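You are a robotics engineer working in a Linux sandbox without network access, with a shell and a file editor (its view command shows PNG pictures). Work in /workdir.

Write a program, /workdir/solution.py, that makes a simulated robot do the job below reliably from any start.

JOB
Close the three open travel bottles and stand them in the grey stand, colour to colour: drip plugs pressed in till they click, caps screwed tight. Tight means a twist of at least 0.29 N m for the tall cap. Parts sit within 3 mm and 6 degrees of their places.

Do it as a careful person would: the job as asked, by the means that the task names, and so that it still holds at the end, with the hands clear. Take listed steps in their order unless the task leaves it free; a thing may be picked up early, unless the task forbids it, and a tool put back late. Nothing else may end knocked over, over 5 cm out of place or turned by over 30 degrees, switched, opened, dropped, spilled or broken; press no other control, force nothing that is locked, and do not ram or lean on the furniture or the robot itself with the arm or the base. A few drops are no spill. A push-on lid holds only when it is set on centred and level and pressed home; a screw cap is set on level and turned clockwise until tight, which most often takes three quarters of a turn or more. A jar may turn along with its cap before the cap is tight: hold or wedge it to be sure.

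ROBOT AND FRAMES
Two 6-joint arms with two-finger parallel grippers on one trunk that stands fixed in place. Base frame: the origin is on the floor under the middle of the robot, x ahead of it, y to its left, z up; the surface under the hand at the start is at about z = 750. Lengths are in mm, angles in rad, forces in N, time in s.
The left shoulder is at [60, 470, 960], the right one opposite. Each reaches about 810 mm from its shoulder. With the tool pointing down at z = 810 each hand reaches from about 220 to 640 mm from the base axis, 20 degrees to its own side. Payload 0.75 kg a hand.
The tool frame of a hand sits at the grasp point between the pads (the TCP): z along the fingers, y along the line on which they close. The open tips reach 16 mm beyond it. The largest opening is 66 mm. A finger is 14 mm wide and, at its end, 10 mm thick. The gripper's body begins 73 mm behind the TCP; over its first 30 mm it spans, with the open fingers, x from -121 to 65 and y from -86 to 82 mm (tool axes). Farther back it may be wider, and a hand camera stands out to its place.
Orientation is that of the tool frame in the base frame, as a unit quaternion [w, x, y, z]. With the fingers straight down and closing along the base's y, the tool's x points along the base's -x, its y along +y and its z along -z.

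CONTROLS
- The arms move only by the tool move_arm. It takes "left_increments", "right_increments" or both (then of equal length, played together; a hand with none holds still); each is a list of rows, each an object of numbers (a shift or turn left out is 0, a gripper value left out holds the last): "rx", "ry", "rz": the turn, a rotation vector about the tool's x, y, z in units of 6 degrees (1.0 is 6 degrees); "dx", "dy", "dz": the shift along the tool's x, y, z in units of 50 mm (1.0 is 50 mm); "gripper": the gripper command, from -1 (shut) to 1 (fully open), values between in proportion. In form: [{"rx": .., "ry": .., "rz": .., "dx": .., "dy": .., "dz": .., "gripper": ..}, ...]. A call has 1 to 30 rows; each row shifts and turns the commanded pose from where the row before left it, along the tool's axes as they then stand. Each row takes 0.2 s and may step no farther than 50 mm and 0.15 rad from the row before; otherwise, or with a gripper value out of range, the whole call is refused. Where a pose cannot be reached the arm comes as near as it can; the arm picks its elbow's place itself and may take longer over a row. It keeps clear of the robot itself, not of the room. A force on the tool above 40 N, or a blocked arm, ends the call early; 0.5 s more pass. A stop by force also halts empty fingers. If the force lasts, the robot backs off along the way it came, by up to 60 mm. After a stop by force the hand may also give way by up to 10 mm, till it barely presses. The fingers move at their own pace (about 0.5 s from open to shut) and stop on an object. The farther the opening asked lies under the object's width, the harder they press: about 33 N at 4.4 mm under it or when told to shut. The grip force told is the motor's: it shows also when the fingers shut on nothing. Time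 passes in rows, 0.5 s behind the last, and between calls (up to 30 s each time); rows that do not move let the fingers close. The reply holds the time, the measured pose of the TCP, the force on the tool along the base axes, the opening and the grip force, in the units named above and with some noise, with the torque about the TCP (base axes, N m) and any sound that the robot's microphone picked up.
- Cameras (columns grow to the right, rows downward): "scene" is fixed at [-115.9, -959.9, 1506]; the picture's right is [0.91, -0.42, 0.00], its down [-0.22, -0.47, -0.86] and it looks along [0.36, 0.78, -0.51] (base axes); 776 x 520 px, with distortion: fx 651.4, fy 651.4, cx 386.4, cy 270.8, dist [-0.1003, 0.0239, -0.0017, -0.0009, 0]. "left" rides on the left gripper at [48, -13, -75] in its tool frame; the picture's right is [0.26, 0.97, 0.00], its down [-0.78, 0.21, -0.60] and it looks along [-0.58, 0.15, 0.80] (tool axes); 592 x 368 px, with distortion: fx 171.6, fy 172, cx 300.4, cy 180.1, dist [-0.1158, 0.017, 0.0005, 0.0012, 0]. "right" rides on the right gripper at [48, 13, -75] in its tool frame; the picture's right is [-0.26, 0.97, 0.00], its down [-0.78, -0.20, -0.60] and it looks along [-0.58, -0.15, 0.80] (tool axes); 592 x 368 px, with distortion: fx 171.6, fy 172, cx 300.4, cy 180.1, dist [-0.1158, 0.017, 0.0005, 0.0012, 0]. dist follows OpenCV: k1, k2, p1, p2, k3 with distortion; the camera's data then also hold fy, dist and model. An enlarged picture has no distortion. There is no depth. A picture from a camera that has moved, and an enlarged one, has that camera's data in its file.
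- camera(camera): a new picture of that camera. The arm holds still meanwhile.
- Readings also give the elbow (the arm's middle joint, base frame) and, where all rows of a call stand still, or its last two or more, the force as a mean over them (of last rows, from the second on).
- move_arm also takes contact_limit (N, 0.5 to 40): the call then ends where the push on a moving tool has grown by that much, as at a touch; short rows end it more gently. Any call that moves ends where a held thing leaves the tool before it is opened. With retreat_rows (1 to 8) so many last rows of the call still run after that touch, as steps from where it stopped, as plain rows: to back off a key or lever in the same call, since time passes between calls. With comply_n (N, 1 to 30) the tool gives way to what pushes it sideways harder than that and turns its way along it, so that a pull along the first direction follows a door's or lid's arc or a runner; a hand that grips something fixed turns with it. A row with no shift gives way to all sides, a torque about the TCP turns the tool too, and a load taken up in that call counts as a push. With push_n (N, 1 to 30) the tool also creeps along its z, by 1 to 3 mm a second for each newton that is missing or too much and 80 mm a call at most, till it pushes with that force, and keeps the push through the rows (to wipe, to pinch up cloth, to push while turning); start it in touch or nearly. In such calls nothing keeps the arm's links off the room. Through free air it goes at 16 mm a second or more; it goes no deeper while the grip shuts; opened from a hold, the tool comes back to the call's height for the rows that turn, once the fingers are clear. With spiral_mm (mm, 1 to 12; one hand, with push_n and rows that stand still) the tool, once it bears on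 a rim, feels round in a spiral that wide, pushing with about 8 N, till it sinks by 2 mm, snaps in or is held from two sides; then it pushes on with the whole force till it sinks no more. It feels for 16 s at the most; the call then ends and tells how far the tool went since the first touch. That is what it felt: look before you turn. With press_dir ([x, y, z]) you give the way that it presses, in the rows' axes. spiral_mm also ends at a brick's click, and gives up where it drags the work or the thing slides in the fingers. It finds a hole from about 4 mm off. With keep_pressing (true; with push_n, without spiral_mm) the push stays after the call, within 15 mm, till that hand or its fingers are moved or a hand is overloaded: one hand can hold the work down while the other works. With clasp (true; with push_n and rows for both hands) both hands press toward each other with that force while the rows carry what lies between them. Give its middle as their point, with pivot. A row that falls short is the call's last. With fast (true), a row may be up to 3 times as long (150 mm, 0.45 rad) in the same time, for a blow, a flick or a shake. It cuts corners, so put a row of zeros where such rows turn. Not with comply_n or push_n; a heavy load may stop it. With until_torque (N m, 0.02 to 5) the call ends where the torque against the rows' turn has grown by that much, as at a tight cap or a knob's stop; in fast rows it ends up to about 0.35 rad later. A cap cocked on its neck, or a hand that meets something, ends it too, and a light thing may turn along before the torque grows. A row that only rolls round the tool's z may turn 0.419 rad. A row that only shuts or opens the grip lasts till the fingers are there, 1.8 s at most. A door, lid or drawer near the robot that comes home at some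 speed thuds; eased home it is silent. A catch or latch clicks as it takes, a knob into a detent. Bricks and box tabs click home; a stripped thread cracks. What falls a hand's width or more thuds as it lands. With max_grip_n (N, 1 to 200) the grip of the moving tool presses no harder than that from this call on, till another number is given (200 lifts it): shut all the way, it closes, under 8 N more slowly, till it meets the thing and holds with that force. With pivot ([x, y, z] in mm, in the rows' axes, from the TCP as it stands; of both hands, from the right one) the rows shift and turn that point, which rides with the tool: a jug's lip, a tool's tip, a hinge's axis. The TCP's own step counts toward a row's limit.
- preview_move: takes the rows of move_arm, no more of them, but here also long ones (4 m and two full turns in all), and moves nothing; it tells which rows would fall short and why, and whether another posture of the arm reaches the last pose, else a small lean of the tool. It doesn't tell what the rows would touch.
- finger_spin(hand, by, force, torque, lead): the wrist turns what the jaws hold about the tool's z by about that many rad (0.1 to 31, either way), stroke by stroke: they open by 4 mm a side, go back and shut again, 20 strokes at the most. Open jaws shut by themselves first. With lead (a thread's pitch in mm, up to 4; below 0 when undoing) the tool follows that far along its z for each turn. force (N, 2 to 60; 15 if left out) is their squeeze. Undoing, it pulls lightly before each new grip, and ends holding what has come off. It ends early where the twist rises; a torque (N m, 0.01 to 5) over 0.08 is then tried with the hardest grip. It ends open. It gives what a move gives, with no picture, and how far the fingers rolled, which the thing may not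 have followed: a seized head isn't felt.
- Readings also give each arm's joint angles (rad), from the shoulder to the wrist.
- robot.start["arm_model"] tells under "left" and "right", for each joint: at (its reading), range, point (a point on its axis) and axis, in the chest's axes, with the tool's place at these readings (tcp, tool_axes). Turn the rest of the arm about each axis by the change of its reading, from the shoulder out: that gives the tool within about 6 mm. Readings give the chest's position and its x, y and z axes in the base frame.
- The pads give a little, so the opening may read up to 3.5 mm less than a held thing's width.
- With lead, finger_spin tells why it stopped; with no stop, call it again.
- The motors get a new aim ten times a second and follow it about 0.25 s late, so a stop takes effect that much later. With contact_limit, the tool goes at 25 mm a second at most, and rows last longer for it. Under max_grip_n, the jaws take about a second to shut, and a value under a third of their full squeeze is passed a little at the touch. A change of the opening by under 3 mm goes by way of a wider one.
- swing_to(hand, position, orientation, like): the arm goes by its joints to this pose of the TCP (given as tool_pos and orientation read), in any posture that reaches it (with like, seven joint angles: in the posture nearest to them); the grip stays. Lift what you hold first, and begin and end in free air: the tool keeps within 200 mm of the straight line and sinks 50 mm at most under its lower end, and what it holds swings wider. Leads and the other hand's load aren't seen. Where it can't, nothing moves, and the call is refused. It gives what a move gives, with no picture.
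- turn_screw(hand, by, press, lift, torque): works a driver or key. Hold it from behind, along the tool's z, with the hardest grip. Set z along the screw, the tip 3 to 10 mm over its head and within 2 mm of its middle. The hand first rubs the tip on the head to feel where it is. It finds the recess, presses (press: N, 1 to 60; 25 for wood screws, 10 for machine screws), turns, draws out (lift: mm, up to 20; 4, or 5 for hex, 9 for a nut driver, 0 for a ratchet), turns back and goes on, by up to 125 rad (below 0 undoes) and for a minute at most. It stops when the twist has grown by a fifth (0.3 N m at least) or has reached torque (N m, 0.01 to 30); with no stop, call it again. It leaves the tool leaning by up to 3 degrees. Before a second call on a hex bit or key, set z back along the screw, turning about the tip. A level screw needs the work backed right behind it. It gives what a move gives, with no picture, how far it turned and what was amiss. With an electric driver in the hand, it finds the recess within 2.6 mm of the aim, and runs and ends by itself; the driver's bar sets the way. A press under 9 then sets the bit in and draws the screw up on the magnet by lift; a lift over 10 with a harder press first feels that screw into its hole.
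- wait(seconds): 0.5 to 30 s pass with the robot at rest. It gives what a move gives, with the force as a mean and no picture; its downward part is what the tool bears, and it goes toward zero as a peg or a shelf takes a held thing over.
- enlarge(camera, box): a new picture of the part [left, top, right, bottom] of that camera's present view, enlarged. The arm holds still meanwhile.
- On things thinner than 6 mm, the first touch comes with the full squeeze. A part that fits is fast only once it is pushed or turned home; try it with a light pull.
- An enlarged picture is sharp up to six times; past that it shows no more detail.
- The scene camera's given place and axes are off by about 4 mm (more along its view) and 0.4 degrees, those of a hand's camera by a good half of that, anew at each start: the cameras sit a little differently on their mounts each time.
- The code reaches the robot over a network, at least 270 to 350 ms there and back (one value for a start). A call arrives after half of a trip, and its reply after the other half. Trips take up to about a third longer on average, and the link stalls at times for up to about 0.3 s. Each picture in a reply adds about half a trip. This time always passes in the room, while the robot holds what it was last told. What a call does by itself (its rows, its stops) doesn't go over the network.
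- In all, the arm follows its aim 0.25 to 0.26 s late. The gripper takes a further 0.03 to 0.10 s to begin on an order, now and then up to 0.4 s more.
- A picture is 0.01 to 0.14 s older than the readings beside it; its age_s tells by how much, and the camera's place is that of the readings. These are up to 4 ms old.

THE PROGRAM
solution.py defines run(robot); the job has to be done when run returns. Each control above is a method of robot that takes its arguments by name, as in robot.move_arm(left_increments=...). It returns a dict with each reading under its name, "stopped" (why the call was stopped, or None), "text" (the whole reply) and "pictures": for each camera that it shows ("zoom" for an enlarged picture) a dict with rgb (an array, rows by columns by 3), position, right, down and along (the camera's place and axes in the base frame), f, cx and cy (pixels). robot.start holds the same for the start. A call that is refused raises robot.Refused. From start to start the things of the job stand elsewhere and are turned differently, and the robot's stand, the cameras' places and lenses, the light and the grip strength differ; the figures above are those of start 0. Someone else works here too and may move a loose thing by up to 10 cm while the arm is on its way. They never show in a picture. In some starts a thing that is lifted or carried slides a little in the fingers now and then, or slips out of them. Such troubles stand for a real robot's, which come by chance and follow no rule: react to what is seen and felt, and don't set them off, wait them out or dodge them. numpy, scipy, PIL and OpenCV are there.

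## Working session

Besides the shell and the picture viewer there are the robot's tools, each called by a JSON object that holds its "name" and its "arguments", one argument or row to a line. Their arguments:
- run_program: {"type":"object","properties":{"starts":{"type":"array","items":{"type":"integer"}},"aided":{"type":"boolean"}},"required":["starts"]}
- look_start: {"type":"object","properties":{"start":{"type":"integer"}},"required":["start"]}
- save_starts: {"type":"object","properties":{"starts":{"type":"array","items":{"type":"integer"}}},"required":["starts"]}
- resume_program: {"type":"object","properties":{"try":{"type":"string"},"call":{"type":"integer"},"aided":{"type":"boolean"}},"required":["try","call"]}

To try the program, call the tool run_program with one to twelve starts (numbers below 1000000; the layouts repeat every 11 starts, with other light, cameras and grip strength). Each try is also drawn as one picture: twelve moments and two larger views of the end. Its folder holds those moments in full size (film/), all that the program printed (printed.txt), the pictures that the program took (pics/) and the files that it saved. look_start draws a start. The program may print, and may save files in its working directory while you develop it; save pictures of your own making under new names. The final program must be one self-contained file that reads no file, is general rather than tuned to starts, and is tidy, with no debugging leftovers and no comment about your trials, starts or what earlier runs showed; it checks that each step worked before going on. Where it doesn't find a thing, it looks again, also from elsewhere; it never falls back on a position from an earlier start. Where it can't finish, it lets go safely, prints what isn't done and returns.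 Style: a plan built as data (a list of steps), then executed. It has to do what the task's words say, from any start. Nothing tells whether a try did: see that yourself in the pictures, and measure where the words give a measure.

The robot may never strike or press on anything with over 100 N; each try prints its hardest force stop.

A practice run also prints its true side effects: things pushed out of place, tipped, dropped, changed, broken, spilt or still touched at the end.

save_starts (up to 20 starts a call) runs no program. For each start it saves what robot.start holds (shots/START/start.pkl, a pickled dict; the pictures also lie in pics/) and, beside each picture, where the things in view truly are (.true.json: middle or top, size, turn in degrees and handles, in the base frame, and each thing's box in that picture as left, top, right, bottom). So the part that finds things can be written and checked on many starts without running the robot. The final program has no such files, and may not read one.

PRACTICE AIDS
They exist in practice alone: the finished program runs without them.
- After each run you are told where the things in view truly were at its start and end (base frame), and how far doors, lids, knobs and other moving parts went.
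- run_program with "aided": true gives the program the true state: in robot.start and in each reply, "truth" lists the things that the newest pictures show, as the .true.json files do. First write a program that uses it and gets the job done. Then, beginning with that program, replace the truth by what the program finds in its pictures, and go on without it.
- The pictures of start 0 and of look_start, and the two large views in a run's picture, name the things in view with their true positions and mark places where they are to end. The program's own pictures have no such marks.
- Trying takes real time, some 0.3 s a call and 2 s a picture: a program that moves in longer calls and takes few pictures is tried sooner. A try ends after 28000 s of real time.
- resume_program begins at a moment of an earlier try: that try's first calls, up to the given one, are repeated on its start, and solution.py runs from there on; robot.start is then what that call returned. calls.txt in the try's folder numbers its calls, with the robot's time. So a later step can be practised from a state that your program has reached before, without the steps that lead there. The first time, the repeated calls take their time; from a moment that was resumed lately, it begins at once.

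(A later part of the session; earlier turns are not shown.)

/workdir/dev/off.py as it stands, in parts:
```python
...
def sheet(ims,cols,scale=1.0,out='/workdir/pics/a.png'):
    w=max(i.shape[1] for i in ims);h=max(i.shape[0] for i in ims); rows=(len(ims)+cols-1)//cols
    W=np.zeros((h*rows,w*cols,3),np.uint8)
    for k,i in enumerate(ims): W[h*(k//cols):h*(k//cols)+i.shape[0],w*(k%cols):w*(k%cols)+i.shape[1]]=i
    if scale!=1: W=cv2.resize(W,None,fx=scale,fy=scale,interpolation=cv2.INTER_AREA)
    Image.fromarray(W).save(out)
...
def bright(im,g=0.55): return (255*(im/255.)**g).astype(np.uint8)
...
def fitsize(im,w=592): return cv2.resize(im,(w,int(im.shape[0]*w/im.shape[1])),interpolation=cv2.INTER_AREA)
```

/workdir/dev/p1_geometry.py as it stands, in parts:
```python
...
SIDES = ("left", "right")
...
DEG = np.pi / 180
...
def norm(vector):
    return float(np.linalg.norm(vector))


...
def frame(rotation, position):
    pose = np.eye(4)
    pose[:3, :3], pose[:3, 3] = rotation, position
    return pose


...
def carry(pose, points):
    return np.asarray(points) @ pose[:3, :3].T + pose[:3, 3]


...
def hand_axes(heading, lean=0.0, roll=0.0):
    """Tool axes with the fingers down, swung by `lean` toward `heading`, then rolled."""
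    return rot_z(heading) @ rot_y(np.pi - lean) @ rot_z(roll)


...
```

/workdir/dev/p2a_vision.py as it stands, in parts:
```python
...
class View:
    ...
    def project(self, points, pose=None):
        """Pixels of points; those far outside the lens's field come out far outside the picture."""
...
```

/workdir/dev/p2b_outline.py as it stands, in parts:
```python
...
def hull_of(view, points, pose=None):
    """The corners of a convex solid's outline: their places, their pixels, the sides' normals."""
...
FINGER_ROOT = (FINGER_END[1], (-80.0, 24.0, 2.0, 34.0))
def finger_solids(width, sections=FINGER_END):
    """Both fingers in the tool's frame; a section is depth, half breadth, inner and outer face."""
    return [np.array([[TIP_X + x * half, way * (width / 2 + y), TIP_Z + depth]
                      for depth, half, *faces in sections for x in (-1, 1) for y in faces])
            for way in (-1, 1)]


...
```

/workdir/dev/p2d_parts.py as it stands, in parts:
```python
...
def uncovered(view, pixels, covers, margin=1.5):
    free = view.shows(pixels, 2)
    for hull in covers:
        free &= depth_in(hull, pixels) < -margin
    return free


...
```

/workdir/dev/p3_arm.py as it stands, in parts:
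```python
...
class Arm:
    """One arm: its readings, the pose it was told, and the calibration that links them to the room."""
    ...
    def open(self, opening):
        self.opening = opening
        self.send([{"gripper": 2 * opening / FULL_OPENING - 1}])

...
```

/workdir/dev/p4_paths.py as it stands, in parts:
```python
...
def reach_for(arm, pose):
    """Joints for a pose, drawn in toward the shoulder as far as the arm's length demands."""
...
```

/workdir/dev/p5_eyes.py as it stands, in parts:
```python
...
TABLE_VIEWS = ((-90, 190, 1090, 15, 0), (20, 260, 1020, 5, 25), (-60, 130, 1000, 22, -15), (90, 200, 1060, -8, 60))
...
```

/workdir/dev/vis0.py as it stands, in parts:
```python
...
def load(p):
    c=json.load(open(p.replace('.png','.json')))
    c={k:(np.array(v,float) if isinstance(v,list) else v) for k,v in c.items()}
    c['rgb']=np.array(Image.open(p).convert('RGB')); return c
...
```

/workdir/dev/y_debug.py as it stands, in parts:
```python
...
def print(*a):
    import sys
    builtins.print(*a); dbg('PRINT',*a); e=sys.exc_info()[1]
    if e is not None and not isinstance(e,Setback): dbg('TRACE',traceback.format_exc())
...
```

View /workdir/pics/a.png

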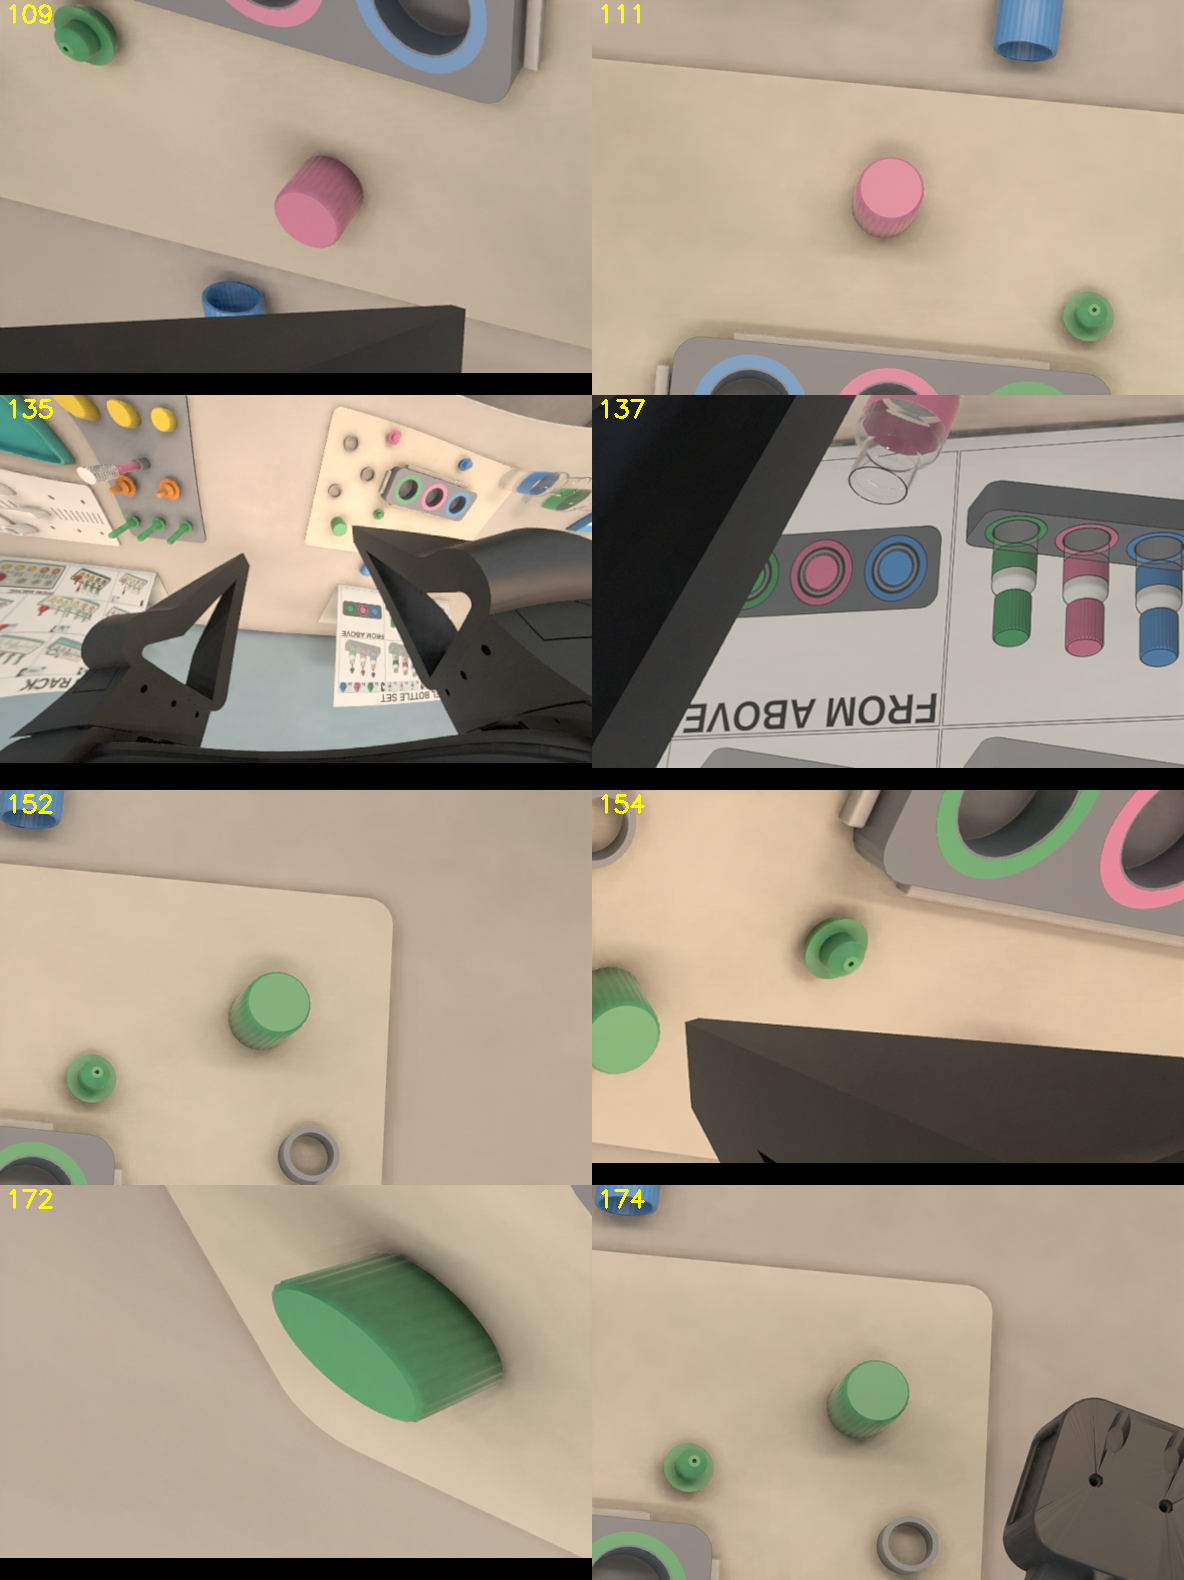

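```bash
cd /workdir/dev; ls ../runs/027_start137/pics/*.png | xargs -n1 basename | grep -v zoom | sort -n | sed -n 1,24p | tr '\n' ' '
cat > g2.py <<'E'
from off import *
import os
run=sys.argv[1]; a,b=int(sys.argv[2]),int(sys.argv[3])
fs=sorted(glob.glob(f'/workdir/runs/{run}/pics/*.png'),key=lambda f:int(os.path.basename(f).split('_')[0]))
wide=[i for i,f in enumerate(fs) if 'zoom' not in f][3:]
ims=[]
for k in range(a,b):
    i=wide[2*k]
    for f in fs[i:i+3]:
        im=fitsize(bright(np.array(Image.open(f).convert('RGB')),.7)); cv2.putText(im,os.path.basename(f),(5,22),0,0.8,(255,255,0),2); ims.append(im)
sheet(ims,3)
E
python3 g2.py 027_start137 0 4
```

```text
000_left.png 000_right.png 000_scene.png 089_left.png 090_right.png 134_left.png 135_right.png 162_left.png 163_right.png 181_left.png 182_right.png 202_left.png 203_right.png 220_left.png 221_right.png 238_left.png 239_right.png 259_left.png 260_right.png 277_left.png 278_right.png 303_left.png 304_right.png 325_left.png 
```

View /workdir/pics/a.png

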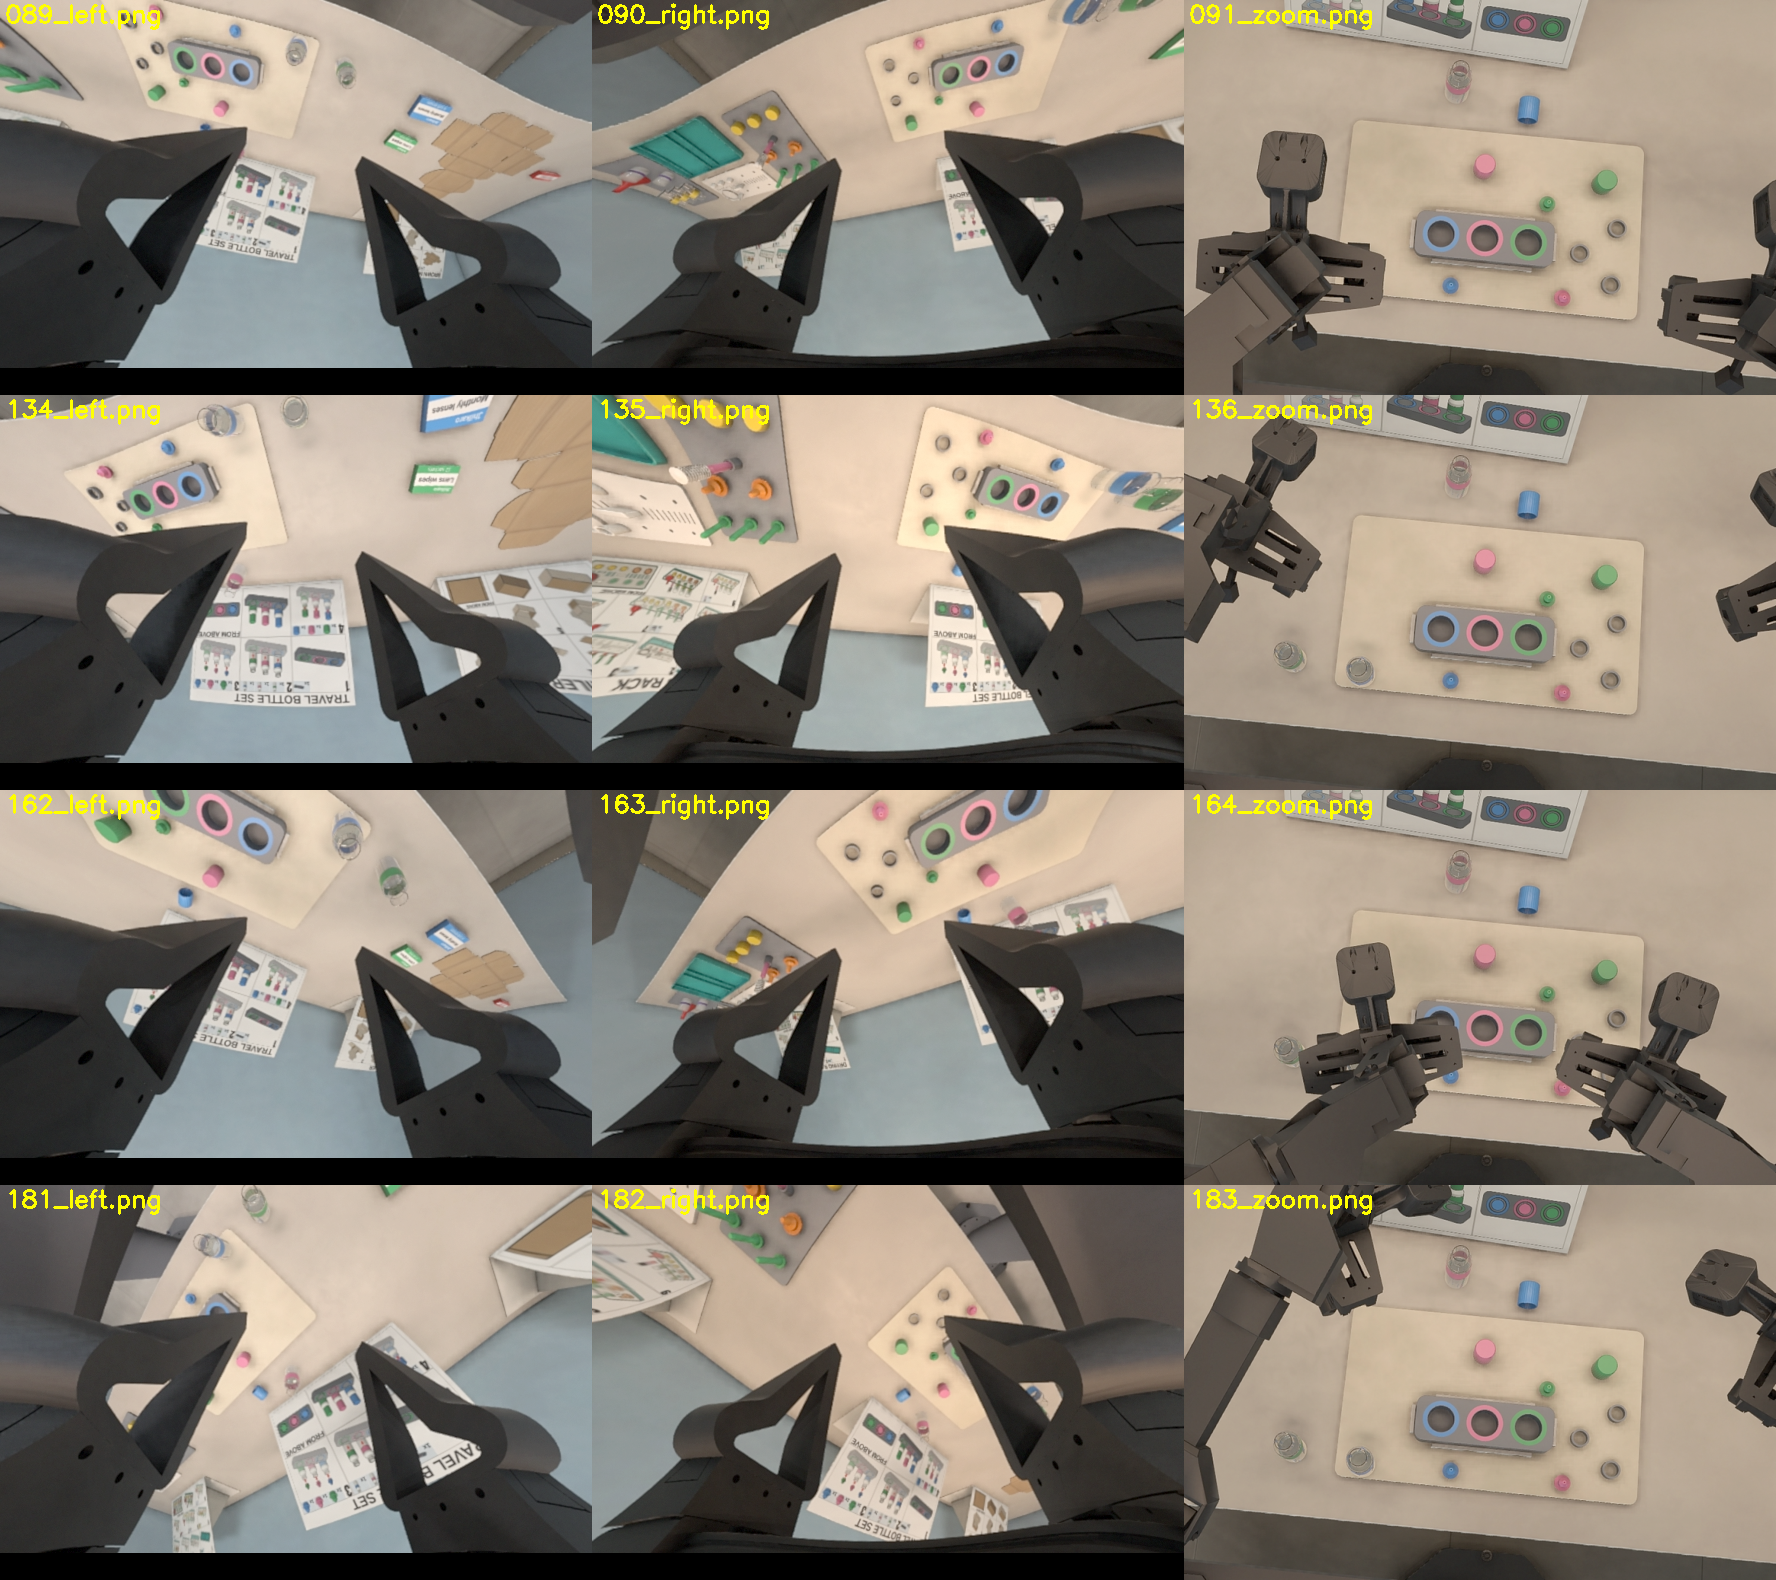

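```bash
cd /workdir/dev; cat p3_arm.py
```

```text
# ---------------------------------------------------------------- one arm

FULL_OPENING = 66.0
JOINT_STIFFNESS = np.array([65.0, 235.0, 190.0, 25.0, 100.0, 25.0]) * 1000
JOINT_TOLERANCE = np.array([0.4, 0.4, 0.6, 1.5, 1.2, 3.0]) / 1000
ROWS_TILL_DRIFT = 200


class Arm:
    """One arm: its readings, the pose it was told, and the calibration that links them to the room."""

    def __init__(self, robot, side):
        self.robot, self.side = robot, side
        start = robot.start
        chest = frame(np.array(start["chest axes"]).T, start["chest position"])
        self.told = Chain(start["arm_model"][side], chest)
        self.true = Chain(start["arm_model"][side], chest)
        self.lens = View(start["pictures"][side])
        self.heard = ""
        self.read(start)
        self.told_mount = inverse(self.told.pose(self.joints)) @ self.lens.told
        self.mount = self.told_mount
        self.aim = self.joints.copy()
        self.way = np.zeros(6)
        self.trim = np.zeros((2, 6))
        self.sightings = []
        self.in_step, self.rows_played = False, 0
        self.load = self.origin = self.retreat = None
        self.opening = FULL_OPENING
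        self.rest = self.told.solve(frame(hand_axes(0), self.told.shoulder * [1, 1, 0] + [290, 0, 1030]))

    # readings

    def read(self, reply):
        self.reply = reply
        self.heard += str(reply.get("heard") or "")
        w, x, y, z = reply[f"{self.side}_orientation"]
        pose = frame(Rotation.from_quat([x, y, z, w]).as_matrix(), reply[f"{self.side}_tool_pos"])
        joints = np.array(reply[f"{self.side}_joint angles"])[Chain.JOINTS]
        self.joints = self.refined(joints, pose, 8e-4)
        self.width = reply[f"{self.side}_width"]
        self.force = np.array(reply[f"{self.side}_wrist_force"], float)
        self.moment = np.array(reply[f"{self.side}_moment"], float)

    def refined(self, joints, pose, turn_noise):
        weight = 1 / np.repeat([0.1, turn_noise], 3)
        slope = np.r_[self.told.jacobian(joints) * weight[:, None], np.eye(6) / 5e-4]
        error = np.r_[gap(self.told.pose(joints), pose) * weight, np.zeros(6)]
        return joints + np.linalg.lstsq(slope, error, rcond=None)[0]

    @property
    def pose(self):
        return self.true.pose(self.joints)

    @property
    def carried(self):
        return self.load.moved(self.pose)

    def holds_load(self):
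        return self.load is not None and 3 < self.width < self.origin.grip.width + 4

    def slide_at(self, pose):
        """How much lower the load hangs at a pose than it would if it had not slid in the fingers."""
        taken = self.origin.part.moved(inverse(self.origin.tool))
        return max(0.0, taken.moved(pose).middle[2] - self.load.moved(pose).middle[2])

    def is_borne(self, pose):
        """Whether something keeps the hand from coming down to a pose."""
        lag = self.pose[2, 3] - pose[2, 3]
        return lag > 9 or (lag > 4 and self.force[2] > 8)

    def heard_click(self):
        return "snap" in self.heard or "click" in self.heard

    def heading_to(self, point):
        return bearing(point - self.true.shoulder)

    def distance_to(self, point):
        return norm((point - self.true.shoulder)[:2])

    def solve(self, pose):
        joints = self.true.solve(pose, 0.1)
        if joints is None:
            raise Setback(f"the {self.side} arm cannot reach {pose[:3, 3].round()}")
        return joints

    # pictures

    def look(self, points=None, margin=0.0):
        """A picture from the hand, enlarged to the points and so many millimetres around them."""
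        self.lens.pose = self.pose @ self.mount
        view = take_picture(self.robot, self.side, self.lens, points, margin)
        view.joints = self.refined(self.joints, view.told @ inverse(self.told_mount), 2e-4)
        self.place(view)
        return view

    def place(self, view):
        view.tool = self.true.pose(view.joints)
        view.pose = view.tool @ self.mount

    def sight_stand(self, view, stand):
        """Keep what a picture of the stand tells of the camera's true pose."""
        seen, score = spot_stand(view, stand.centre, 70)
        starts = [view.pose] * (len(self.sightings) > 2) + [stand_as_seen(stand, seen) @ view.pose] * (score > 0.3)
        fits = [fit_to_stand(view, stand, start, [30] * 3 + [0.1] * 3) for start in starts]
        pose, curvature, share = max(fits, key=lambda fit: fit[2], default=(None, None, 0))
        if share < 0.5:
            return False
        spread = np.linalg.inv(curvature + np.eye(6) * 1e-6) + np.diag([0.4] * 3 + [0.003] * 3) ** 2
        weight = np.linalg.cholesky(np.linalg.inv(spread)).T
        self.sightings.append((view.joints, pose, stand.centre, weight))
        return True

    def calibrate(self, mount_shift=None):
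        """Fit the joints' zeros, the base and the camera's mount to the sightings of the stand."""
        prior = np.array([0.02] * 3 + [0.035] * 3 + [20, 20, 5, 0.015, 0.015, 0.05] + [2.5] * 3 + [0.005] * 3)
        expected = np.zeros(len(prior))
        if mount_shift is not None:
            expected[12:15], prior[12:15] = mount_shift, 0.3

        def adopt(x):
            self.true.zero = x[:6]
            self.true.base = self.told.base @ nudge(x[6:12])
            self.mount = shifted(self.told_mount @ nudge(np.r_[0, 0, 0, x[15:]]), x[12:15])

        def misfit(scaled):
            adopt(expected + scaled * prior)
            errors = [scaled]
            for joints, pose, centre, weight in self.sightings:
                change = self.true.pose(joints) @ self.mount @ inverse(pose)
                errors.append(weight @ np.r_[carry(change, centre) - centre, turn_of(change)])
            return np.concatenate(errors)

        fit = least_squares(misfit, np.zeros(len(prior)), loss="soft_l1", f_scale=2.5)
        errors = np.linalg.norm(misfit(fit.x)[len(prior):].reshape(-1, 6), axis=1)
        if len(errors) > 4 and errors.max() > 6:
            del self.sightings[errors.argmax()]
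            return self.calibrate(mount_shift)
        return errors

    # motion

    def lead(self, joints, way):
        """How far the aim has to lie ahead of each joint, against weight and friction."""
        elbow, wrist, tool = self.told.links(joints)
        outward = unit((wrist - self.told.shoulder) * [1, 1, 0])
        arm, fore, hand = ((b - a) @ outward for a, b in
                           ((self.told.shoulder, wrist), (elbow, wrist), (wrist, tool[:3, 3])))
        sag = np.array([0, 0.039 * arm + 0.012 * hand, 0.036 * fore + 0.01 * hand, 0, 0.022 * hand, 0])
        drag = np.array([4.5, 2 + 0.56 * sag[1], 7.0, 2.0, 2.5, 5.5])
        trim = self.trim.mean(0) + way * (self.trim[0] - self.trim[1]) / 2
        return (way * drag - sag) / 1000 + trim

    def aims_for(self, path):
        """The aims that lead the joints along a path, with the slack taken up first."""
        aims, previous = [], self.joints
        for joints in path:
            step = joints - previous
            moving = abs(step) > JOINT_TOLERANCE
            way = np.where(moving, np.sign(step), self.way)
            if not aims and (way != self.way).any():
                slack = previous + self.lead(previous, np.where(way != self.way, 0.6 * way, way))
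                aims.append(np.where(way != self.way, slack, self.aim))
            self.way, previous = way, np.where(moving, joints, previous)
            aims.append(joints + self.lead(joints, way))
        return aims

    def rows_for(self, aims):
        rows, pose = [], self.told.pose(self.aim)
        for aim in aims:
            target = self.told.pose(aim)
            step = gap(pose, target)
            count = int(max(norm(step[:3]) / 48, norm(step[3:]) / 0.147)) + 1
            start = pose
            for k in range(1, count + 1):
                after = blend(start, target, k / count)
                local = inverse(pose) @ after
                values = np.r_[local[:3, 3] / 50, turn_of(local) / (6 * DEG)]
                rows.append(dict(zip(("dx", "dy", "dz", "rx", "ry", "rz"), map(float, values))))
                pose = after
            self.aim = aim
        return rows

    def send(self, rows, **options):
        """Play rows; a call that ends early leaves the told pose unknown."""
        self.rows_played += len(rows)
        for first in range(0, len(rows), 30):
            self.read(self.robot.move_arm(**{f"{self.side}_increments": rows[first:first + 30]}, **options))
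            if self.reply["stopped"]:
                self.in_step = False
                return False
        return True

    def swing(self, joints):
        """Go by the joints, which makes the told pose known again. The robot refuses this close to things."""
        way = np.where(abs(joints - self.joints) > 2e-3, np.sign(joints - self.joints), 0)
        aim = joints + self.lead(joints, way)
        pose = self.told.pose(aim)
        x, y, z, w = Rotation.from_matrix(pose[:3, :3]).as_quat()
        try:
            self.read(self.robot.swing_to(hand=self.side, position=pose[:3, 3].tolist(),
                                          orientation=[w, x, y, z], like=np.insert(aim, 2, 0).tolist()))
        except self.robot.Refused:
            return False
        self.aim, self.way, self.in_step, self.rows_played = aim, way, not self.reply["stopped"], 0
        if not self.in_step:
            raise Setback(f"the {self.side} arm was stopped: {self.reply['stopped']}")
        return True

    def follow(self, path, learn=0.5, push=0.0):
        """Follow joints, pushing down with a force; in free air, learn from the error that is left."""
        if not self.in_step and not self.swing(self.joints):
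            self.way, self.in_step, self.rows_played = np.zeros(6), True, ROWS_TILL_DRIFT
            self.aim = self.joints + self.lead(self.joints, self.way)
        moving = abs(path[-1] - self.joints) > JOINT_TOLERANCE
        aims = np.array(self.aims_for(path)) - self.told.jacobian(path[-1])[2] * push / JOINT_STIFFNESS
        if not self.send(self.rows_for(aims)):
            raise Setback(f"the {self.side} arm was stopped: {self.reply['stopped']}")
        error = np.clip(path[-1] - self.joints, -0.005, 0.005) * moving
        self.trim = np.clip(self.trim + learn * error * [self.way > 0, self.way < 0], -0.012, 0.012)

    def line(self, pose, speed=120.0):
        """The joint path of a straight move, eased at both ends."""
        here = self.pose
        step = gap(here, pose)
        count = int(max(norm(step[:3]) / speed, norm(step[3:]) / 0.55) / 0.2 * 1.25) + 2
        shares = np.arange(1, count + 1) / count
        shares = shares - np.sin(2 * np.pi * shares) / (2 * np.pi) * 0.35
        return [self.solve(blend(here, pose, share)) for share in shares]

    def go(self, pose, speed=120.0, learn=0.5):
        self.follow(self.line(pose, speed), learn)

    def inch(self, pose, point, learn=0.6):
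        """A small step that brings a point of the tool exactly to where the pose has it.

        The big joints have wide slack, so where they would have to turn back the wrist stands in.
        """
        joints = self.solve(pose)
        slope = self.true.jacobian(joints)
        slope = np.r_[slope[:3] + np.cross(slope[3:].T, pose[:3, :3] @ point).T, slope[3:] * 25]
        back = (joints - self.joints) * self.way < 0
        for held in ([0] + [k for k in (1, 2) if back[k]], [0]):
            change = np.zeros(6)
            change[held] = (self.joints - joints)[held]
            change[change == 0] = np.linalg.lstsq(slope[:, change == 0], -slope @ change, rcond=None)[0]
            error = slope @ change
            if abs(change).max() < 0.04 and norm(error[:3]) < 0.2 and norm(error[3:]) < 0.5:
                joints, self.way[0] = joints + change, 0
                break
        self.follow([(self.joints + joints) / 2, joints], learn)

    def glide(self, leg):
        """Follow joints, eased at both ends."""
        shares = np.linspace(0, 1, int(len(leg) * 0.8) + 3)[1:]
        places = (shares - np.sin(2 * np.pi * shares) / (2 * np.pi) * 0.3) * (len(leg) - 1)
        if len(leg) > 1:
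            self.follow(np.array([np.interp(places, np.arange(len(leg)), q) for q in leg.T]).T)

    def run_leg(self, leg):
        """Follow a leg of a route and tell whether that worked; a straight wrist is best passed by a swing."""
        leg = np.array(leg)
        straight = np.flatnonzero(abs(leg[:, 4]) < 0.3)
        if len(straight):
            first, last = max(straight[0] - 1, 0), min(straight[-1] + 1, len(leg) - 1)
            self.glide(leg[:first + 1])
            leg = leg[last if self.swing(leg[last]) else first:]
        self.glide(leg)
        if abs(self.joints - leg[-1]).max() > 0.06 or self.rows_played > ROWS_TILL_DRIFT:
            self.swing(leg[-1])
        leeway = 0.2 if abs(leg[-1, 4]) > 0.2 else 1.0
        miss = gap(self.pose, self.true.pose(leg[-1]))
        return abs(self.joints - leg[-1]).max() < leeway and norm(miss[:3]) < 25 and norm(miss[3:]) < 0.15

    def relax(self):
        """Stop pushing and twisting, so that the hand stays put when it lets go."""
        if self.in_step:
            self.way = np.zeros(6)
            self.send(self.rows_for([self.joints + self.lead(self.joints, self.way)] * 2))

    def open(self, opening):
        self.opening = opening
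        self.send([{"gripper": 2 * opening / FULL_OPENING - 1}])

    def shut(self):
        self.send([{"gripper": -1.0}, {}])


def take_picture(robot, camera, lens, points=None, margin=0.0):
    if points is not None:
        around = np.r_[np.eye(3), -np.eye(3)] * margin
        pixels = lens.project(np.reshape(points, (-1, 1, 3)) + around).reshape(-1, 2)
        low, high = pixels.min(0), pixels.max(0)
        half = np.maximum((high - low) / 2, lens.size / 12)
        middle = np.clip((low + high) / 2, np.minimum(half, lens.size / 2),
                         np.maximum(lens.size - half, lens.size / 2))
        box = np.r_[np.maximum(middle - half, 0), np.minimum(middle + half, lens.size)]
        if (half < 0.42 * lens.size).all():
            reply = robot.enlarge(camera=camera, box=[int(round(v)) for v in box])
            return View(reply["pictures"]["zoom"])
    return View(robot.camera(camera=camera)["pictures"][camera])
```

```bash
cd /workdir/dev; cat p4_paths.py; ls; ls ../shots | tr '\n' ' '
```

```text
# ---------------------------------------------------------------- moving clear of things

ROOM_TO_SLIDE = 12.0


def segment_distance(points, a, b):
    share = np.clip((points - a) @ (b - a) / ((b - a) @ (b - a)), 0, 1)
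    return np.linalg.norm(points - a - share[:, None] * (b - a), axis=1)


def body_points(arm, joints, opening):
    """Points over the gripper and along the forearm."""
    elbow, wrist, tool = arm.true.links(joints)
    forearm = wrist + np.outer(np.linspace(0, 0.7, 5), elbow - wrist) - UP * 35
    return np.r_[carry(tool, Hand(arm.side, round(opening)).skin), forearm]


def arm_solids(arm):
    """Convex solids that take in an arm's two long links and its hand."""
    elbow, wrist, tool = arm.true.links(arm.joints)
    cube = block(*[(-45, 45)] * 3)
    return [np.r_[elbow + cube, end + cube] for end in (arm.true.shoulder, wrist)] + [
        carry(tool, Hand(arm.side, FULL_OPENING).skin)]


def gap_to_arm(points, arm, joints, opening):
    """The least distance of points from an arm in a posture."""
    elbow, wrist, tool = arm.true.links(joints)
    near = points[segment_distance(points, wrist, tool[:3, 3]) < 170]
    least = Hand(arm.side, round(opening)).distance(tool, near).min() if len(near) else 45.0
    return min(least, segment_distance(points, wrist, elbow).min() - 45,
               segment_distance(points, elbow, arm.true.shoulder).min() - 55)


def reach_for(arm, pose):
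    """Joints for a pose, drawn in toward the shoulder as far as the arm's length demands."""
    inward = -level(arm.heading_to(pose[:3, 3]))
    for back in range(0, 130, 10):
        joints = arm.true.solve(shifted(pose, inward * back), 0.35)
        if joints is not None:
            return joints
    return None


def steady(path, most=0.35):
    """Whether a path of joints is complete and without jumps."""
    return all(q is not None for q in path) and abs(np.diff(path, axis=0)).max() < most


def joint_leg(arm, start, end):
    count = int(max(abs(end - start).max() / 0.1,
                    norm(gap(arm.true.pose(start), arm.true.pose(end))[:3]) / 22)) + 1
    return [start + (end - start) * share for share in np.linspace(0, 1, count + 1)]


def straight_leg(arm, start, end):
    first, last = arm.true.pose(start), arm.true.pose(end)
    step = gap(first, last)
    count = int(max(norm(step[3:]) / 0.1, norm(step[:3]) / 22)) + 1
    leg = [start] + [arm.true.solve(blend(first, last, (k + 1) / count), 0.1) for k in range(count)]
    return leg if steady(leg) and abs(np.array(leg)[:, 4]).min() > 0.25 else None


class Mover:
    """Finds and follows ways for the arms through the room."""

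    def __init__(self, arms, room):
        self.arms, self.room = arms, room

    def other(self, arm):
        return self.arms[SIDES[1 - SIDES.index(arm.side)]]

    def clearance(self, arm, joints, opening, load=None, alone=False):
        """Room left around an arm and its load, which is a part posed in the tool's frame."""
        points = body_points(arm, joints, opening)
        if load is not None:
            carried = carry(arm.true.pose(joints), load.points())
            points = np.r_[points, carried, carried - UP * ROOM_TO_SLIDE * (load.kind == "bottle")]
        least = self.room.clearance(points)
        if alone:
            return least
        other = self.other(arm)
        return min(least, gap_to_arm(points, other, other.joints, other.width) - 3)

    def route(self, arm, start, goal, opening, load=None, alone=False, lowest=0):
        """Legs of joints from one posture to another, as low as is safe, or None."""
        ends = [self.clearance(arm, q, opening, load, alone=alone) for q in (start, goal)]
        spots = [arm.true.pose(q)[:3, 3] for q in (start, goal)]
        most_tilt = load and max(load.moved(arm.true.pose(q)).tilt for q in (start, goal)) + 10 * DEG

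        def safe(joints):
            pose = arm.true.pose(joints)
            need = min([14.0] + [end - 1 + 0.15 * norm(pose[:3, 3] - spot) for end, spot in zip(ends, spots)])
            spills = load is not None and load.kind == "bottle" and load.moved(pose).tilt > most_tilt
            return not spills and self.clearance(arm, joints, opening, load, alone=alone) >= need

        def leg(a, b):
            for option in (straight_leg(arm, a, b), joint_leg(arm, a, b)):
                if option is not None and all(safe(q) for q in option[1:]):
                    return option
            return None

        def raised(joints, height):
            pose = arm.true.pose(joints)
            return joints if pose[2, 3] > height - 5 else reach_for(arm, shifted(pose, UP * (height - pose[2, 3])))

        heights = [(z, []) for z in (0, 870, 900, 930, 960, 1000, 1040)] + [(940, [arm.rest]), (1020, [arm.rest])]
        for detour in ([raised(start, z), *via, raised(goal, z)] for z, via in heights if z >= lowest):
            if any(q is None for q in detour):
                continue
            stops, legs = [start, *detour, goal], []
            for a, b in zip(stops, stops[1:]):
                if abs(a - b).max() > 1e-6:
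                    legs.append(leg(a, b))
                    if legs[-1] is None:
                        break
            else:
                return legs
        return None

    def travel(self, arm, goal, opening=None):
        width = arm.width if opening is None else max(opening, arm.width)
        for lowest in (0, 950, 1010):
            legs = self.route(arm, arm.joints, goal, width, arm.load, lowest=lowest)
            if legs is not None and all(arm.run_leg(leg) for leg in legs):
                break
        else:
            raise Setback(f"the {arm.side} arm has no clear way")
        if opening is not None and abs(opening - arm.width) > 3:
            arm.open(opening)

    def rest(self, arm):
        """Send an arm to its resting place, after the other one if that is in its way."""
        if abs(arm.joints - arm.rest).max() > 0.05:
            if self.route(arm, arm.joints, arm.rest, arm.width, arm.load) is None:
                self.travel(self.other(arm), self.other(arm).rest)
            self.travel(arm, arm.rest)
a1.py
a10.py
a11.py
a12.py
a13.py
a14.py
a15.py
a16.py
a2.py
a3.py
a4.py
a5.py
a6.py
a7.py
a8.py
a9.py
b1.py
base0.py
build.sh
c1.py
c2.py
c3.py
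cal0.pkl
cal_004_start1.pkl
cal_004_start16.pkl
cal_004_start2.pkl
cal_004_start9.pkl
d1.py
e1.py
e2.py
e3.py
e4.py
e5.py
e6.py
e7.py
e8.py
ed1.py
ed2.py
ed3.py
ed4.py
ed5.py
ed6.py
ed7.py
ends.pkl
f1.py
f2.py
f3.py
f4.py
f5.py
fits.pkl
g1.py
g2.py
g3.py
g4.py
h1.py
h2.py
h3.py
h4.py
i1.py
i2.py
i3.py
i4.py
i5.py
i6.py
j1.py
j2.py
j3.py
k1.py
k2.py
k3.py
k4.py
k5.py
k6.py
kin0.py
m1.py
m2.py
m3.py
m4.py
m5.py
m6.py
m7.py
m8.py
m9.py
o1.txt
o2.txt
o_0.txt
o_1.txt
o_10.txt
o_2.txt
o_3.txt
o_4.txt
o_5.txt
o_6.txt
o_7.txt
o_8.txt
o_9.txt
off.py
old
p1_geometry.py
p2a_vision.py
p2b_outline.py
p2c_shapes.py
p2d_parts.py
p3_arm.py
p4_paths.py
p5_eyes.py
p6_grips.py
p7_handling.py
p8_job.py
r9.py
recs.pkl
recs2.pkl
s5.py
sh.py
sub.py
t1.py
t2.py
vis0.py
x1.py
x2.py
x3.py
x4.py
x5.py
x_common.py
y_debug.py
z_cross.py
z_moved.py
z_trouble.py
0 1 10 11 12 13 14 15 16 17 18 19 2 3 4 5 6 7 8 9 
```

```bash
cd /workdir/dev; cat > cov.py <<'E'
from off import *
class Fake:
    def __init__(s,n): s.start=pickle.load(open(f'/workdir/shots/{n}/start.pkl','rb'))
R=Fake(0); arms={s:Arm(R,s) for s in SIDES}
STANDS=[(348,-11),(398,39),(398,139),(398,-111),(398,-61),(448,-111),(398,89),(448,-61),(398,-11)]
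def post_views(stand,poses):
    out=[]
    for arm,pose in zip(arms.values(),poses):
        j=reach_for(arm,pose)
        if j is None: out.append(None); continue
        v=copy.copy(arm.lens); v.tool=arm.true.pose(j); v.pose=v.tool@arm.mount; v.j=j
        cov=[hull_of(v,carry(v.tool,f)) for f in finger_solids(66)+finger_solids(66,FINGER_ROOT)]
        out.append((v,cov))
    return out
def good(vc,pts,steep):
    if vc is None: return np.zeros(len(pts),bool)
    v,cov=vc; ok=np.ones(len(pts),bool)
    for d in ([0,0,12],[0,0,-12],[18,0,0],[-18,0,0],[0,18,0],[0,-18,0]):
        ok&=uncovered(v,v.project(pts+d),cov)
    d=v.eye-pts; dist=np.linalg.norm(d,axis=1)
    return ok&(np.arcsin(d[:,2]/dist)<steep*DEG)&(dist<560)
def grid(c,h):
    x,y=np.meshgrid(np.arange(250,c[0]+250,20.),np.arange(-340,341,20.)+c[1],indexing='ij')
    return np.c_[x.ravel(),y.ravel(),np.full(x.size,h)],x.shape
def old_poses(c,row):
    out,aside,height,lean,heading=row
    return [frame(hand_axes(-w*heading*DEG,lean*DEG),np.r_[c,0]+[out,w*aside,height]) for w in (1,-1)]
def show(n,shape):
    for r in n.reshape(shape)[::-1]: print(''.join('.' if k==0 else str(k) for k in r[::-1]))
if __name__=='__main__':
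  for c in [(398,89),(348,-11),(448,-111)]:
    for h,steep in ((804,62),(765,91)):
        pts,shape=grid(c,h); n=0
        for row in TABLE_VIEWS:
            a,b=post_views(c,old_poses(c,row)); n=n+(good(a,pts,steep)&good(b,pts,steep))
        print(c,h,(n>0).mean().round(2)); show(n,shape)
E
python3 cov.py; cat y_debug.py | head -120
```

```text
(398, 89) 804 0.48
.....111111.111111111111222111.....
....111111111111111111112221111....
....1111111.1111111111112222111....
....1111111..111121111112222111....
.....1111112..1222221113221111.....
......1111221.222222212331111......
.......112222113333321222211.......
........2222222322222222222........
........12222222222222222211.......
.......111122222222222221111.......
......11111122333333321111111......
...........1223333333221...........
...........1112233322111...........
............11122222111............
...........111112221111............
...........1111112111111...........
...........1111112111111...........
..............1111111..............
...................................
...................11..............
(398, 89) 765 0.54
......11111...111111111121111......
.....111111..11112111111221111.....
....11111111.112222211122211111....
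....111111112122222221222211111....
....111111112222232222222221111....
.....1111112332333333232221111.....
......11111333333333332211111......
........1123333332222222211........
.........12222222222222222.........
.........11222333333222211.........
........1222233333333322221........
........2222222333332222222........
.......122222222232222222221.......
.......122222222222222222221.......
.......12222222222222222222........
........1112222222222221111........
.........11111111211111111.........
.............111111111.............
.................1.11..............
..................1111.............
(348, -11) 804 0.53
.....1112222111111111111222111.....
....111111211111111111112111111....
....1111111.11111111111.11111111...
....1111111..111121111..1111111....
.....1111112..1122211..1111111.....
......111122..1222221..2211111.....
......1112221.122332111222111......
.......112222122232221222221.......
........2222222222222222221........
.......111222222222222222111.......
.......111112222222222211111.......
...........2233333333321...........
...........1122333332211...........
...........1111222221111...........
............11112221111............
...........1111122211111...........
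...........1111113111111...........
............11112221111............
(348, -11) 765 0.6
.......111211111111111112111.......
......11112111111211111121111......
.....1111222111122211112221111.....
....111112221112222211122211111....
....1111122221222222222222111111...
....111122222222333222322221111....
.....111111233333333333311111......
.......111122222333222221111.......
........112222222222222221.........
.........12222222222222221.........
.........11233333333333111.........
........1222223333333222222........
........2222222233322222222........
.......122222222222222222221.......
.......122222222222222222221.......
........1222222222222222221........
........1111112223222111111........
...........1111122211111...........
(448, -111) 804 0.35
.....1111111............111111.....
....1111111.............1111111....
....1111111.............11111111...
....1111111......1......1111111....
.....1111112....111....1111111.....
......111122...11111...2211111.....
......1112221.111221111222111......
.......112222122222221222221.......
........2222222222222222221........
.......111222222222222222111.......
.......111112222222222211111.......
...........2233333333321...........
...........1122333332211...........
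...........1111222221111...........
............11112221111............
...........1111122211111...........
...........1111112111111...........
............11111111111............
.................11................
...................................
...................................
...................................
...................................
(448, -111) 765 0.43
.......1111.............1111.......
......11111......1......11111......
.....1111111....111....1111111.....
....11111111...11111...11111111....
....111111111.111111111111111111...
....111111111111222111211111111....
.....111111122222222222211111......
.......111122222222222221111.......
........112222222222222221.........
.........12222222222222221.........
.........11233333333333111.........
........1222223333333222222........
........2222222233322222222........
.......122222222222222222221.......
.......122222222222222222221.......
........1222222222222222221........
........1111112222222111111........
...........1111111111111...........
...............11111...............
...................................
...................................
...................................
...................................


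import pickle, time, traceback, functools, builtins
np.set_printoptions(suppress=True,precision=1,linewidth=250)
LOG=[]; G={}; _F=open('debug.txt','w')
def dbg(*a): builtins.print(f"[{G['robot'].n} {G['robot'].t:.0f}]",*a,file=_F,flush=True)
def print(*a):
    import sys
    builtins.print(*a); dbg('PRINT',*a); e=sys.exc_info()[1]
    if e is not None and not isinstance(e,Setback): dbg('TRACE',traceback.format_exc())
_init=View.__init__
def _vi(self,picture):
    _init(self,picture); self.raw=picture['rgb']; self.call=G['robot'].n
View.__init__=_vi
def pack(view):
    return dict(jpg=cv2.imencode('.jpg',np.ascontiguousarray(view.raw),[1,95,cv2.IMWRITE_JPEG_SAMPLING_FACTOR,cv2.IMWRITE_JPEG_SAMPLING_FACTOR_444])[1],focal=view.focal,middle=view.middle,dist=view.dist,told=view.told,pose=view.pose,tool=view.tool,call=view.call)
def packs(sights): return [dict(view=pack(s.view),covers=s.covers,drift=s.drift) for s in sights]
def save(): pickle.dump(LOG,open('log.pkl','wb'))
class Spy:
    def __init__(s,r): s.r=r; s.start=r.start; s.Refused=r.Refused; s.n=0; s.t=0; s.truth=r.start.get('truth',[])
    def note(s,r):
        s.t=r.get('time',s.t)
        if r.get('pictures') and r.get('truth'): s.truth=r['truth']; to_true(np.zeros(3))
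        if r.get('heard') or r.get('stopped'): dbg('   >>',r.get('heard') or '',r.get('stopped') or '')
    def __getattr__(s,k):
        f=getattr(s.r,k)
        def g(**kw):
            s.n+=1
            try: r=f(**kw)
            except s.Refused as e: s.n-=1; dbg('   >> REFUSED',k,e,{a:np.round(b,2) for a,b in kw.items() if a in('like','position')},[a.joints.round(2).tolist() for a in G['job'].arms.values()]); raise
            s.note(r); return r
        return g
def truth_of(part):
    ts=[t for t in G['robot'].truth if (part.colour+'-banded' if part.kind=='bottle' else 'drip plug' if part.kind=='plug' else 'tall cap') in t['name']]
    return min(ts,key=lambda t:norm(t['centre']-to_true(part.middle))) if ts else None
def to_true(p):
    t=[t for t in G['robot'].truth if t['name']=='bottle stand']
    if t and 'stand' not in G: G['stand']=np.array(t[0]['centre'][:2]+[STAND_Z],float)
    if 'stand' not in G or G.get('job') is None or G['job'].room is None: return p
    return G['stand']+rot_z(np.pi/2)@G['job'].room.stand.local(p)
def versus(part):
    t=truth_of(part); s=f'{part} at {part.middle} tilt {part.tilt/DEG:.1f} az {bearing(part.axis)/DEG:.0f}'
    return s if t is None else s+f" | err {to_true(part.middle)-t['centre']} tilt {t['tilt']} yaw {t['yaw']:.0f}"
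def pk(p): return None if p is None else (p.kind,p.colour,p.pose)
def around(owner,name):
    def deco(f):
        old=getattr(owner,name); setattr(owner,name,lambda *a,**k:f(old,*a,**k))
    return deco
_rec=recognise
def recognise(kinds,colour,spot,floor,sights,closed):
    find=_rec(kinds,colour,spot,floor,sights,closed); score,part,sights=find
    dbg(f'  rec {spot} {score:.2f} n={len(sights)}',versus(part))
    LOG.append(dict(tag='rec',kinds=kinds,colour=colour,spot=spot,floor=floor,sights=packs(sights),pose=part.pose,kind=part.kind,score=score,truth=truth_of(part),mid=to_true(part.middle)))
    return find
@around(Eyes,'overview')
def _(old,self):
    o=old(self); LOG.append(dict(tag='overview',sights=packs([s for s,a in o]),stand=(self.room.stand.centre,self.room.stand.heading),parts=[pk(p) for p in self.room.parts.values()])); return o
@around(Eyes,'search')
def _(old,self,wanted):
    wanted=list(wanted); dbg('SEARCH',wanted if len(wanted)<9 else 'all'); old(self,wanted)
    for k in wanted: dbg('   found',versus(self.room.parts[k]) if k in self.room.parts else f'NOT {k}')
@around(Eyes,'calibrate')
def _(old,self,arm):
    old(self,arm)
    dbg(arm.side,'n',len(arm.sightings),'zero',arm.true.zero*1000,'mount',gap(arm.told_mount,arm.mount)[:3],'err',np.array([norm(carry(arm.true.pose(j)@arm.mount@inverse(p),c)-c) for j,p,c,w in arm.sightings]))
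@around(Eyes,'fit_from')
def _(old,self,arm,part,*a,**k):
    seen,sight=old(self,arm,part,*a,**k)
    dbg(f'  fit {arm.side[0]} {sight.share:.2f}',f'NONE {versus(part)}' if seen is None else f'd {seen.middle-part.middle} {versus(seen)}')
    LOG.append(dict(tag='fit',side=arm.side,sight=packs([sight])[0],prior=pk(part),seen=pk(seen),share=sight.share,truth=truth_of(seen or part),mid=to_true((seen or part).middle),width=arm.width))
    return seen,sight
_fp=fit_part
def fit_part(part,sights,*a,**k):
    r=_fp(part,sights,*a,**k); G.setdefault('fits',[]).append(sights[0].share); G['sight']=sights[0]; return r
@around(Eyes,'check_load')
def _(old,self,arm):
    before=arm.load; G['fits']=[]; old(self,arm); v=G['sight'].view
    dbg(f'  load {max(G["fits"]):.2f}/{len(G["fits"])} dfoot {arm.load.foot-before.foot} dtilt {angle_between(arm.load.axis,before.axis)/DEG:.1f} w {arm.width}',versus(arm.load.moved(v.tool)))
    LOG.append(dict(tag='load',side=arm.side,sight=packs([G['sight']])[0],prior=pk(before.moved(v.tool)),seen=pk(arm.load.moved(v.tool)),share=max(G['fits']),truth=truth_of(arm.load.moved(v.tool)),mid=to_true(arm.load.moved(v.tool).middle),width=arm.width))
@around(Eyes,'find_seat')
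def _(old,self,arm,*a):
    s=old(self,arm,*a); dbg('  seat',s.foot,'stand',self.room.stand.centre[:2],round(self.room.stand.heading/DEG,1)); return s
@around(Arm,'follow')
def _(old,self,path,learn=0.5,push=0.0):
    try: return old(self,path,learn,push)
    finally:
        e=gap(self.true.pose(path[-1]),self.pose); r=self.reply; o='left' if self.side=='right' else 'right'
        LOG.append(dict(tag='follow',side=self.side,call=G['robot'].n,target=path[-1],joints=self.joints,aim=self.aim,way=self.way.copy(),trim=self.trim,n=len(path),learn=learn,push=push,err=e))
        if G.get('verbose'): dbg(f'      go {self.side[0]} n{len(path)} z {self.pose[2,3]:.1f} e {e[:3]} {e[3:]/DEG} F {self.force}'+(f' push {push} M {self.moment[2]:.2f} other {r[o+"_moment"][2]:.2f} Fo {r[o+"_wrist_force"]}' if push else ''))
@around(Arm,'shut')
def _(old,self):
    old(self); dbg('    shut',self.side[0],self.width,self.reply[self.side+'_gripper_force'])
for _n in ('close_in','line_up','sink','press','screw','let_go','put_down'):
    @around(Handler,_n)
    def _(old,self,*a,_n=_n):
        v=G.get('verbose'); G['verbose']=True; dbg('  go ',_n)
        try:
            r=old(self,*a)
            if _n=='screw': dbg('   screw ->',round(r/DEG))
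            if _n in('line_up','sink','press'): dbg('  ',_n,'-> rise',round(a[0].carried.rise,1),'F',a[0].force,'off',(a[0].carried.foot-carry(a[1],a[0].load.foot))[:2] if len(a)>1 else '')
            return r
        finally: G['verbose']=v
for _n in ('toward_seat','aside','screwing'):
    @around(Planner,_n)
    def _(old,self,*a,_n=_n):
        m=old(self,*a); f,s=m.first,m.second
        dbg(f"PLAN {_n} {f.part} {f.arm.side} g{f.grip.slant/DEG:.0f}{'f' if f.grip.pose[1,1]<0 else ''} h{f.grip.cost} lean {np.arccos(-f.tool[2,2])/DEG:.0f} hd {bearing(f.tool[:3,2])/DEG:.0f} c {f.cost:.1f}+{s.cost:.1f} to {s.part.foot} g{s.grip.slant/DEG:.0f} sweep {m.sweep/DEG:.0f}",[str(b) for b in m.blockers]); return m
@around(Job,'attempt')
def _(old,self,step):
    G['job']=self; dbg('STEP',step); r=old(self,step); save(); return r
_run=run
def run(robot):
    robot=G['robot']=Spy(robot)
    try: _run(robot)
    except Exception as e: print('CRASH',repr(e))
    finally: save()
@around(Arm,'swing')
def _(old,self,joints):
    n=self.rows_played; d=abs(joints-self.joints).max(); r=old(self,joints)
    dbg('     swing',self.side[0],'ok' if r else 'REFUSED',n,f'd {d:.2f}',self.pose[:3,3],self.load or ''); return r
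```

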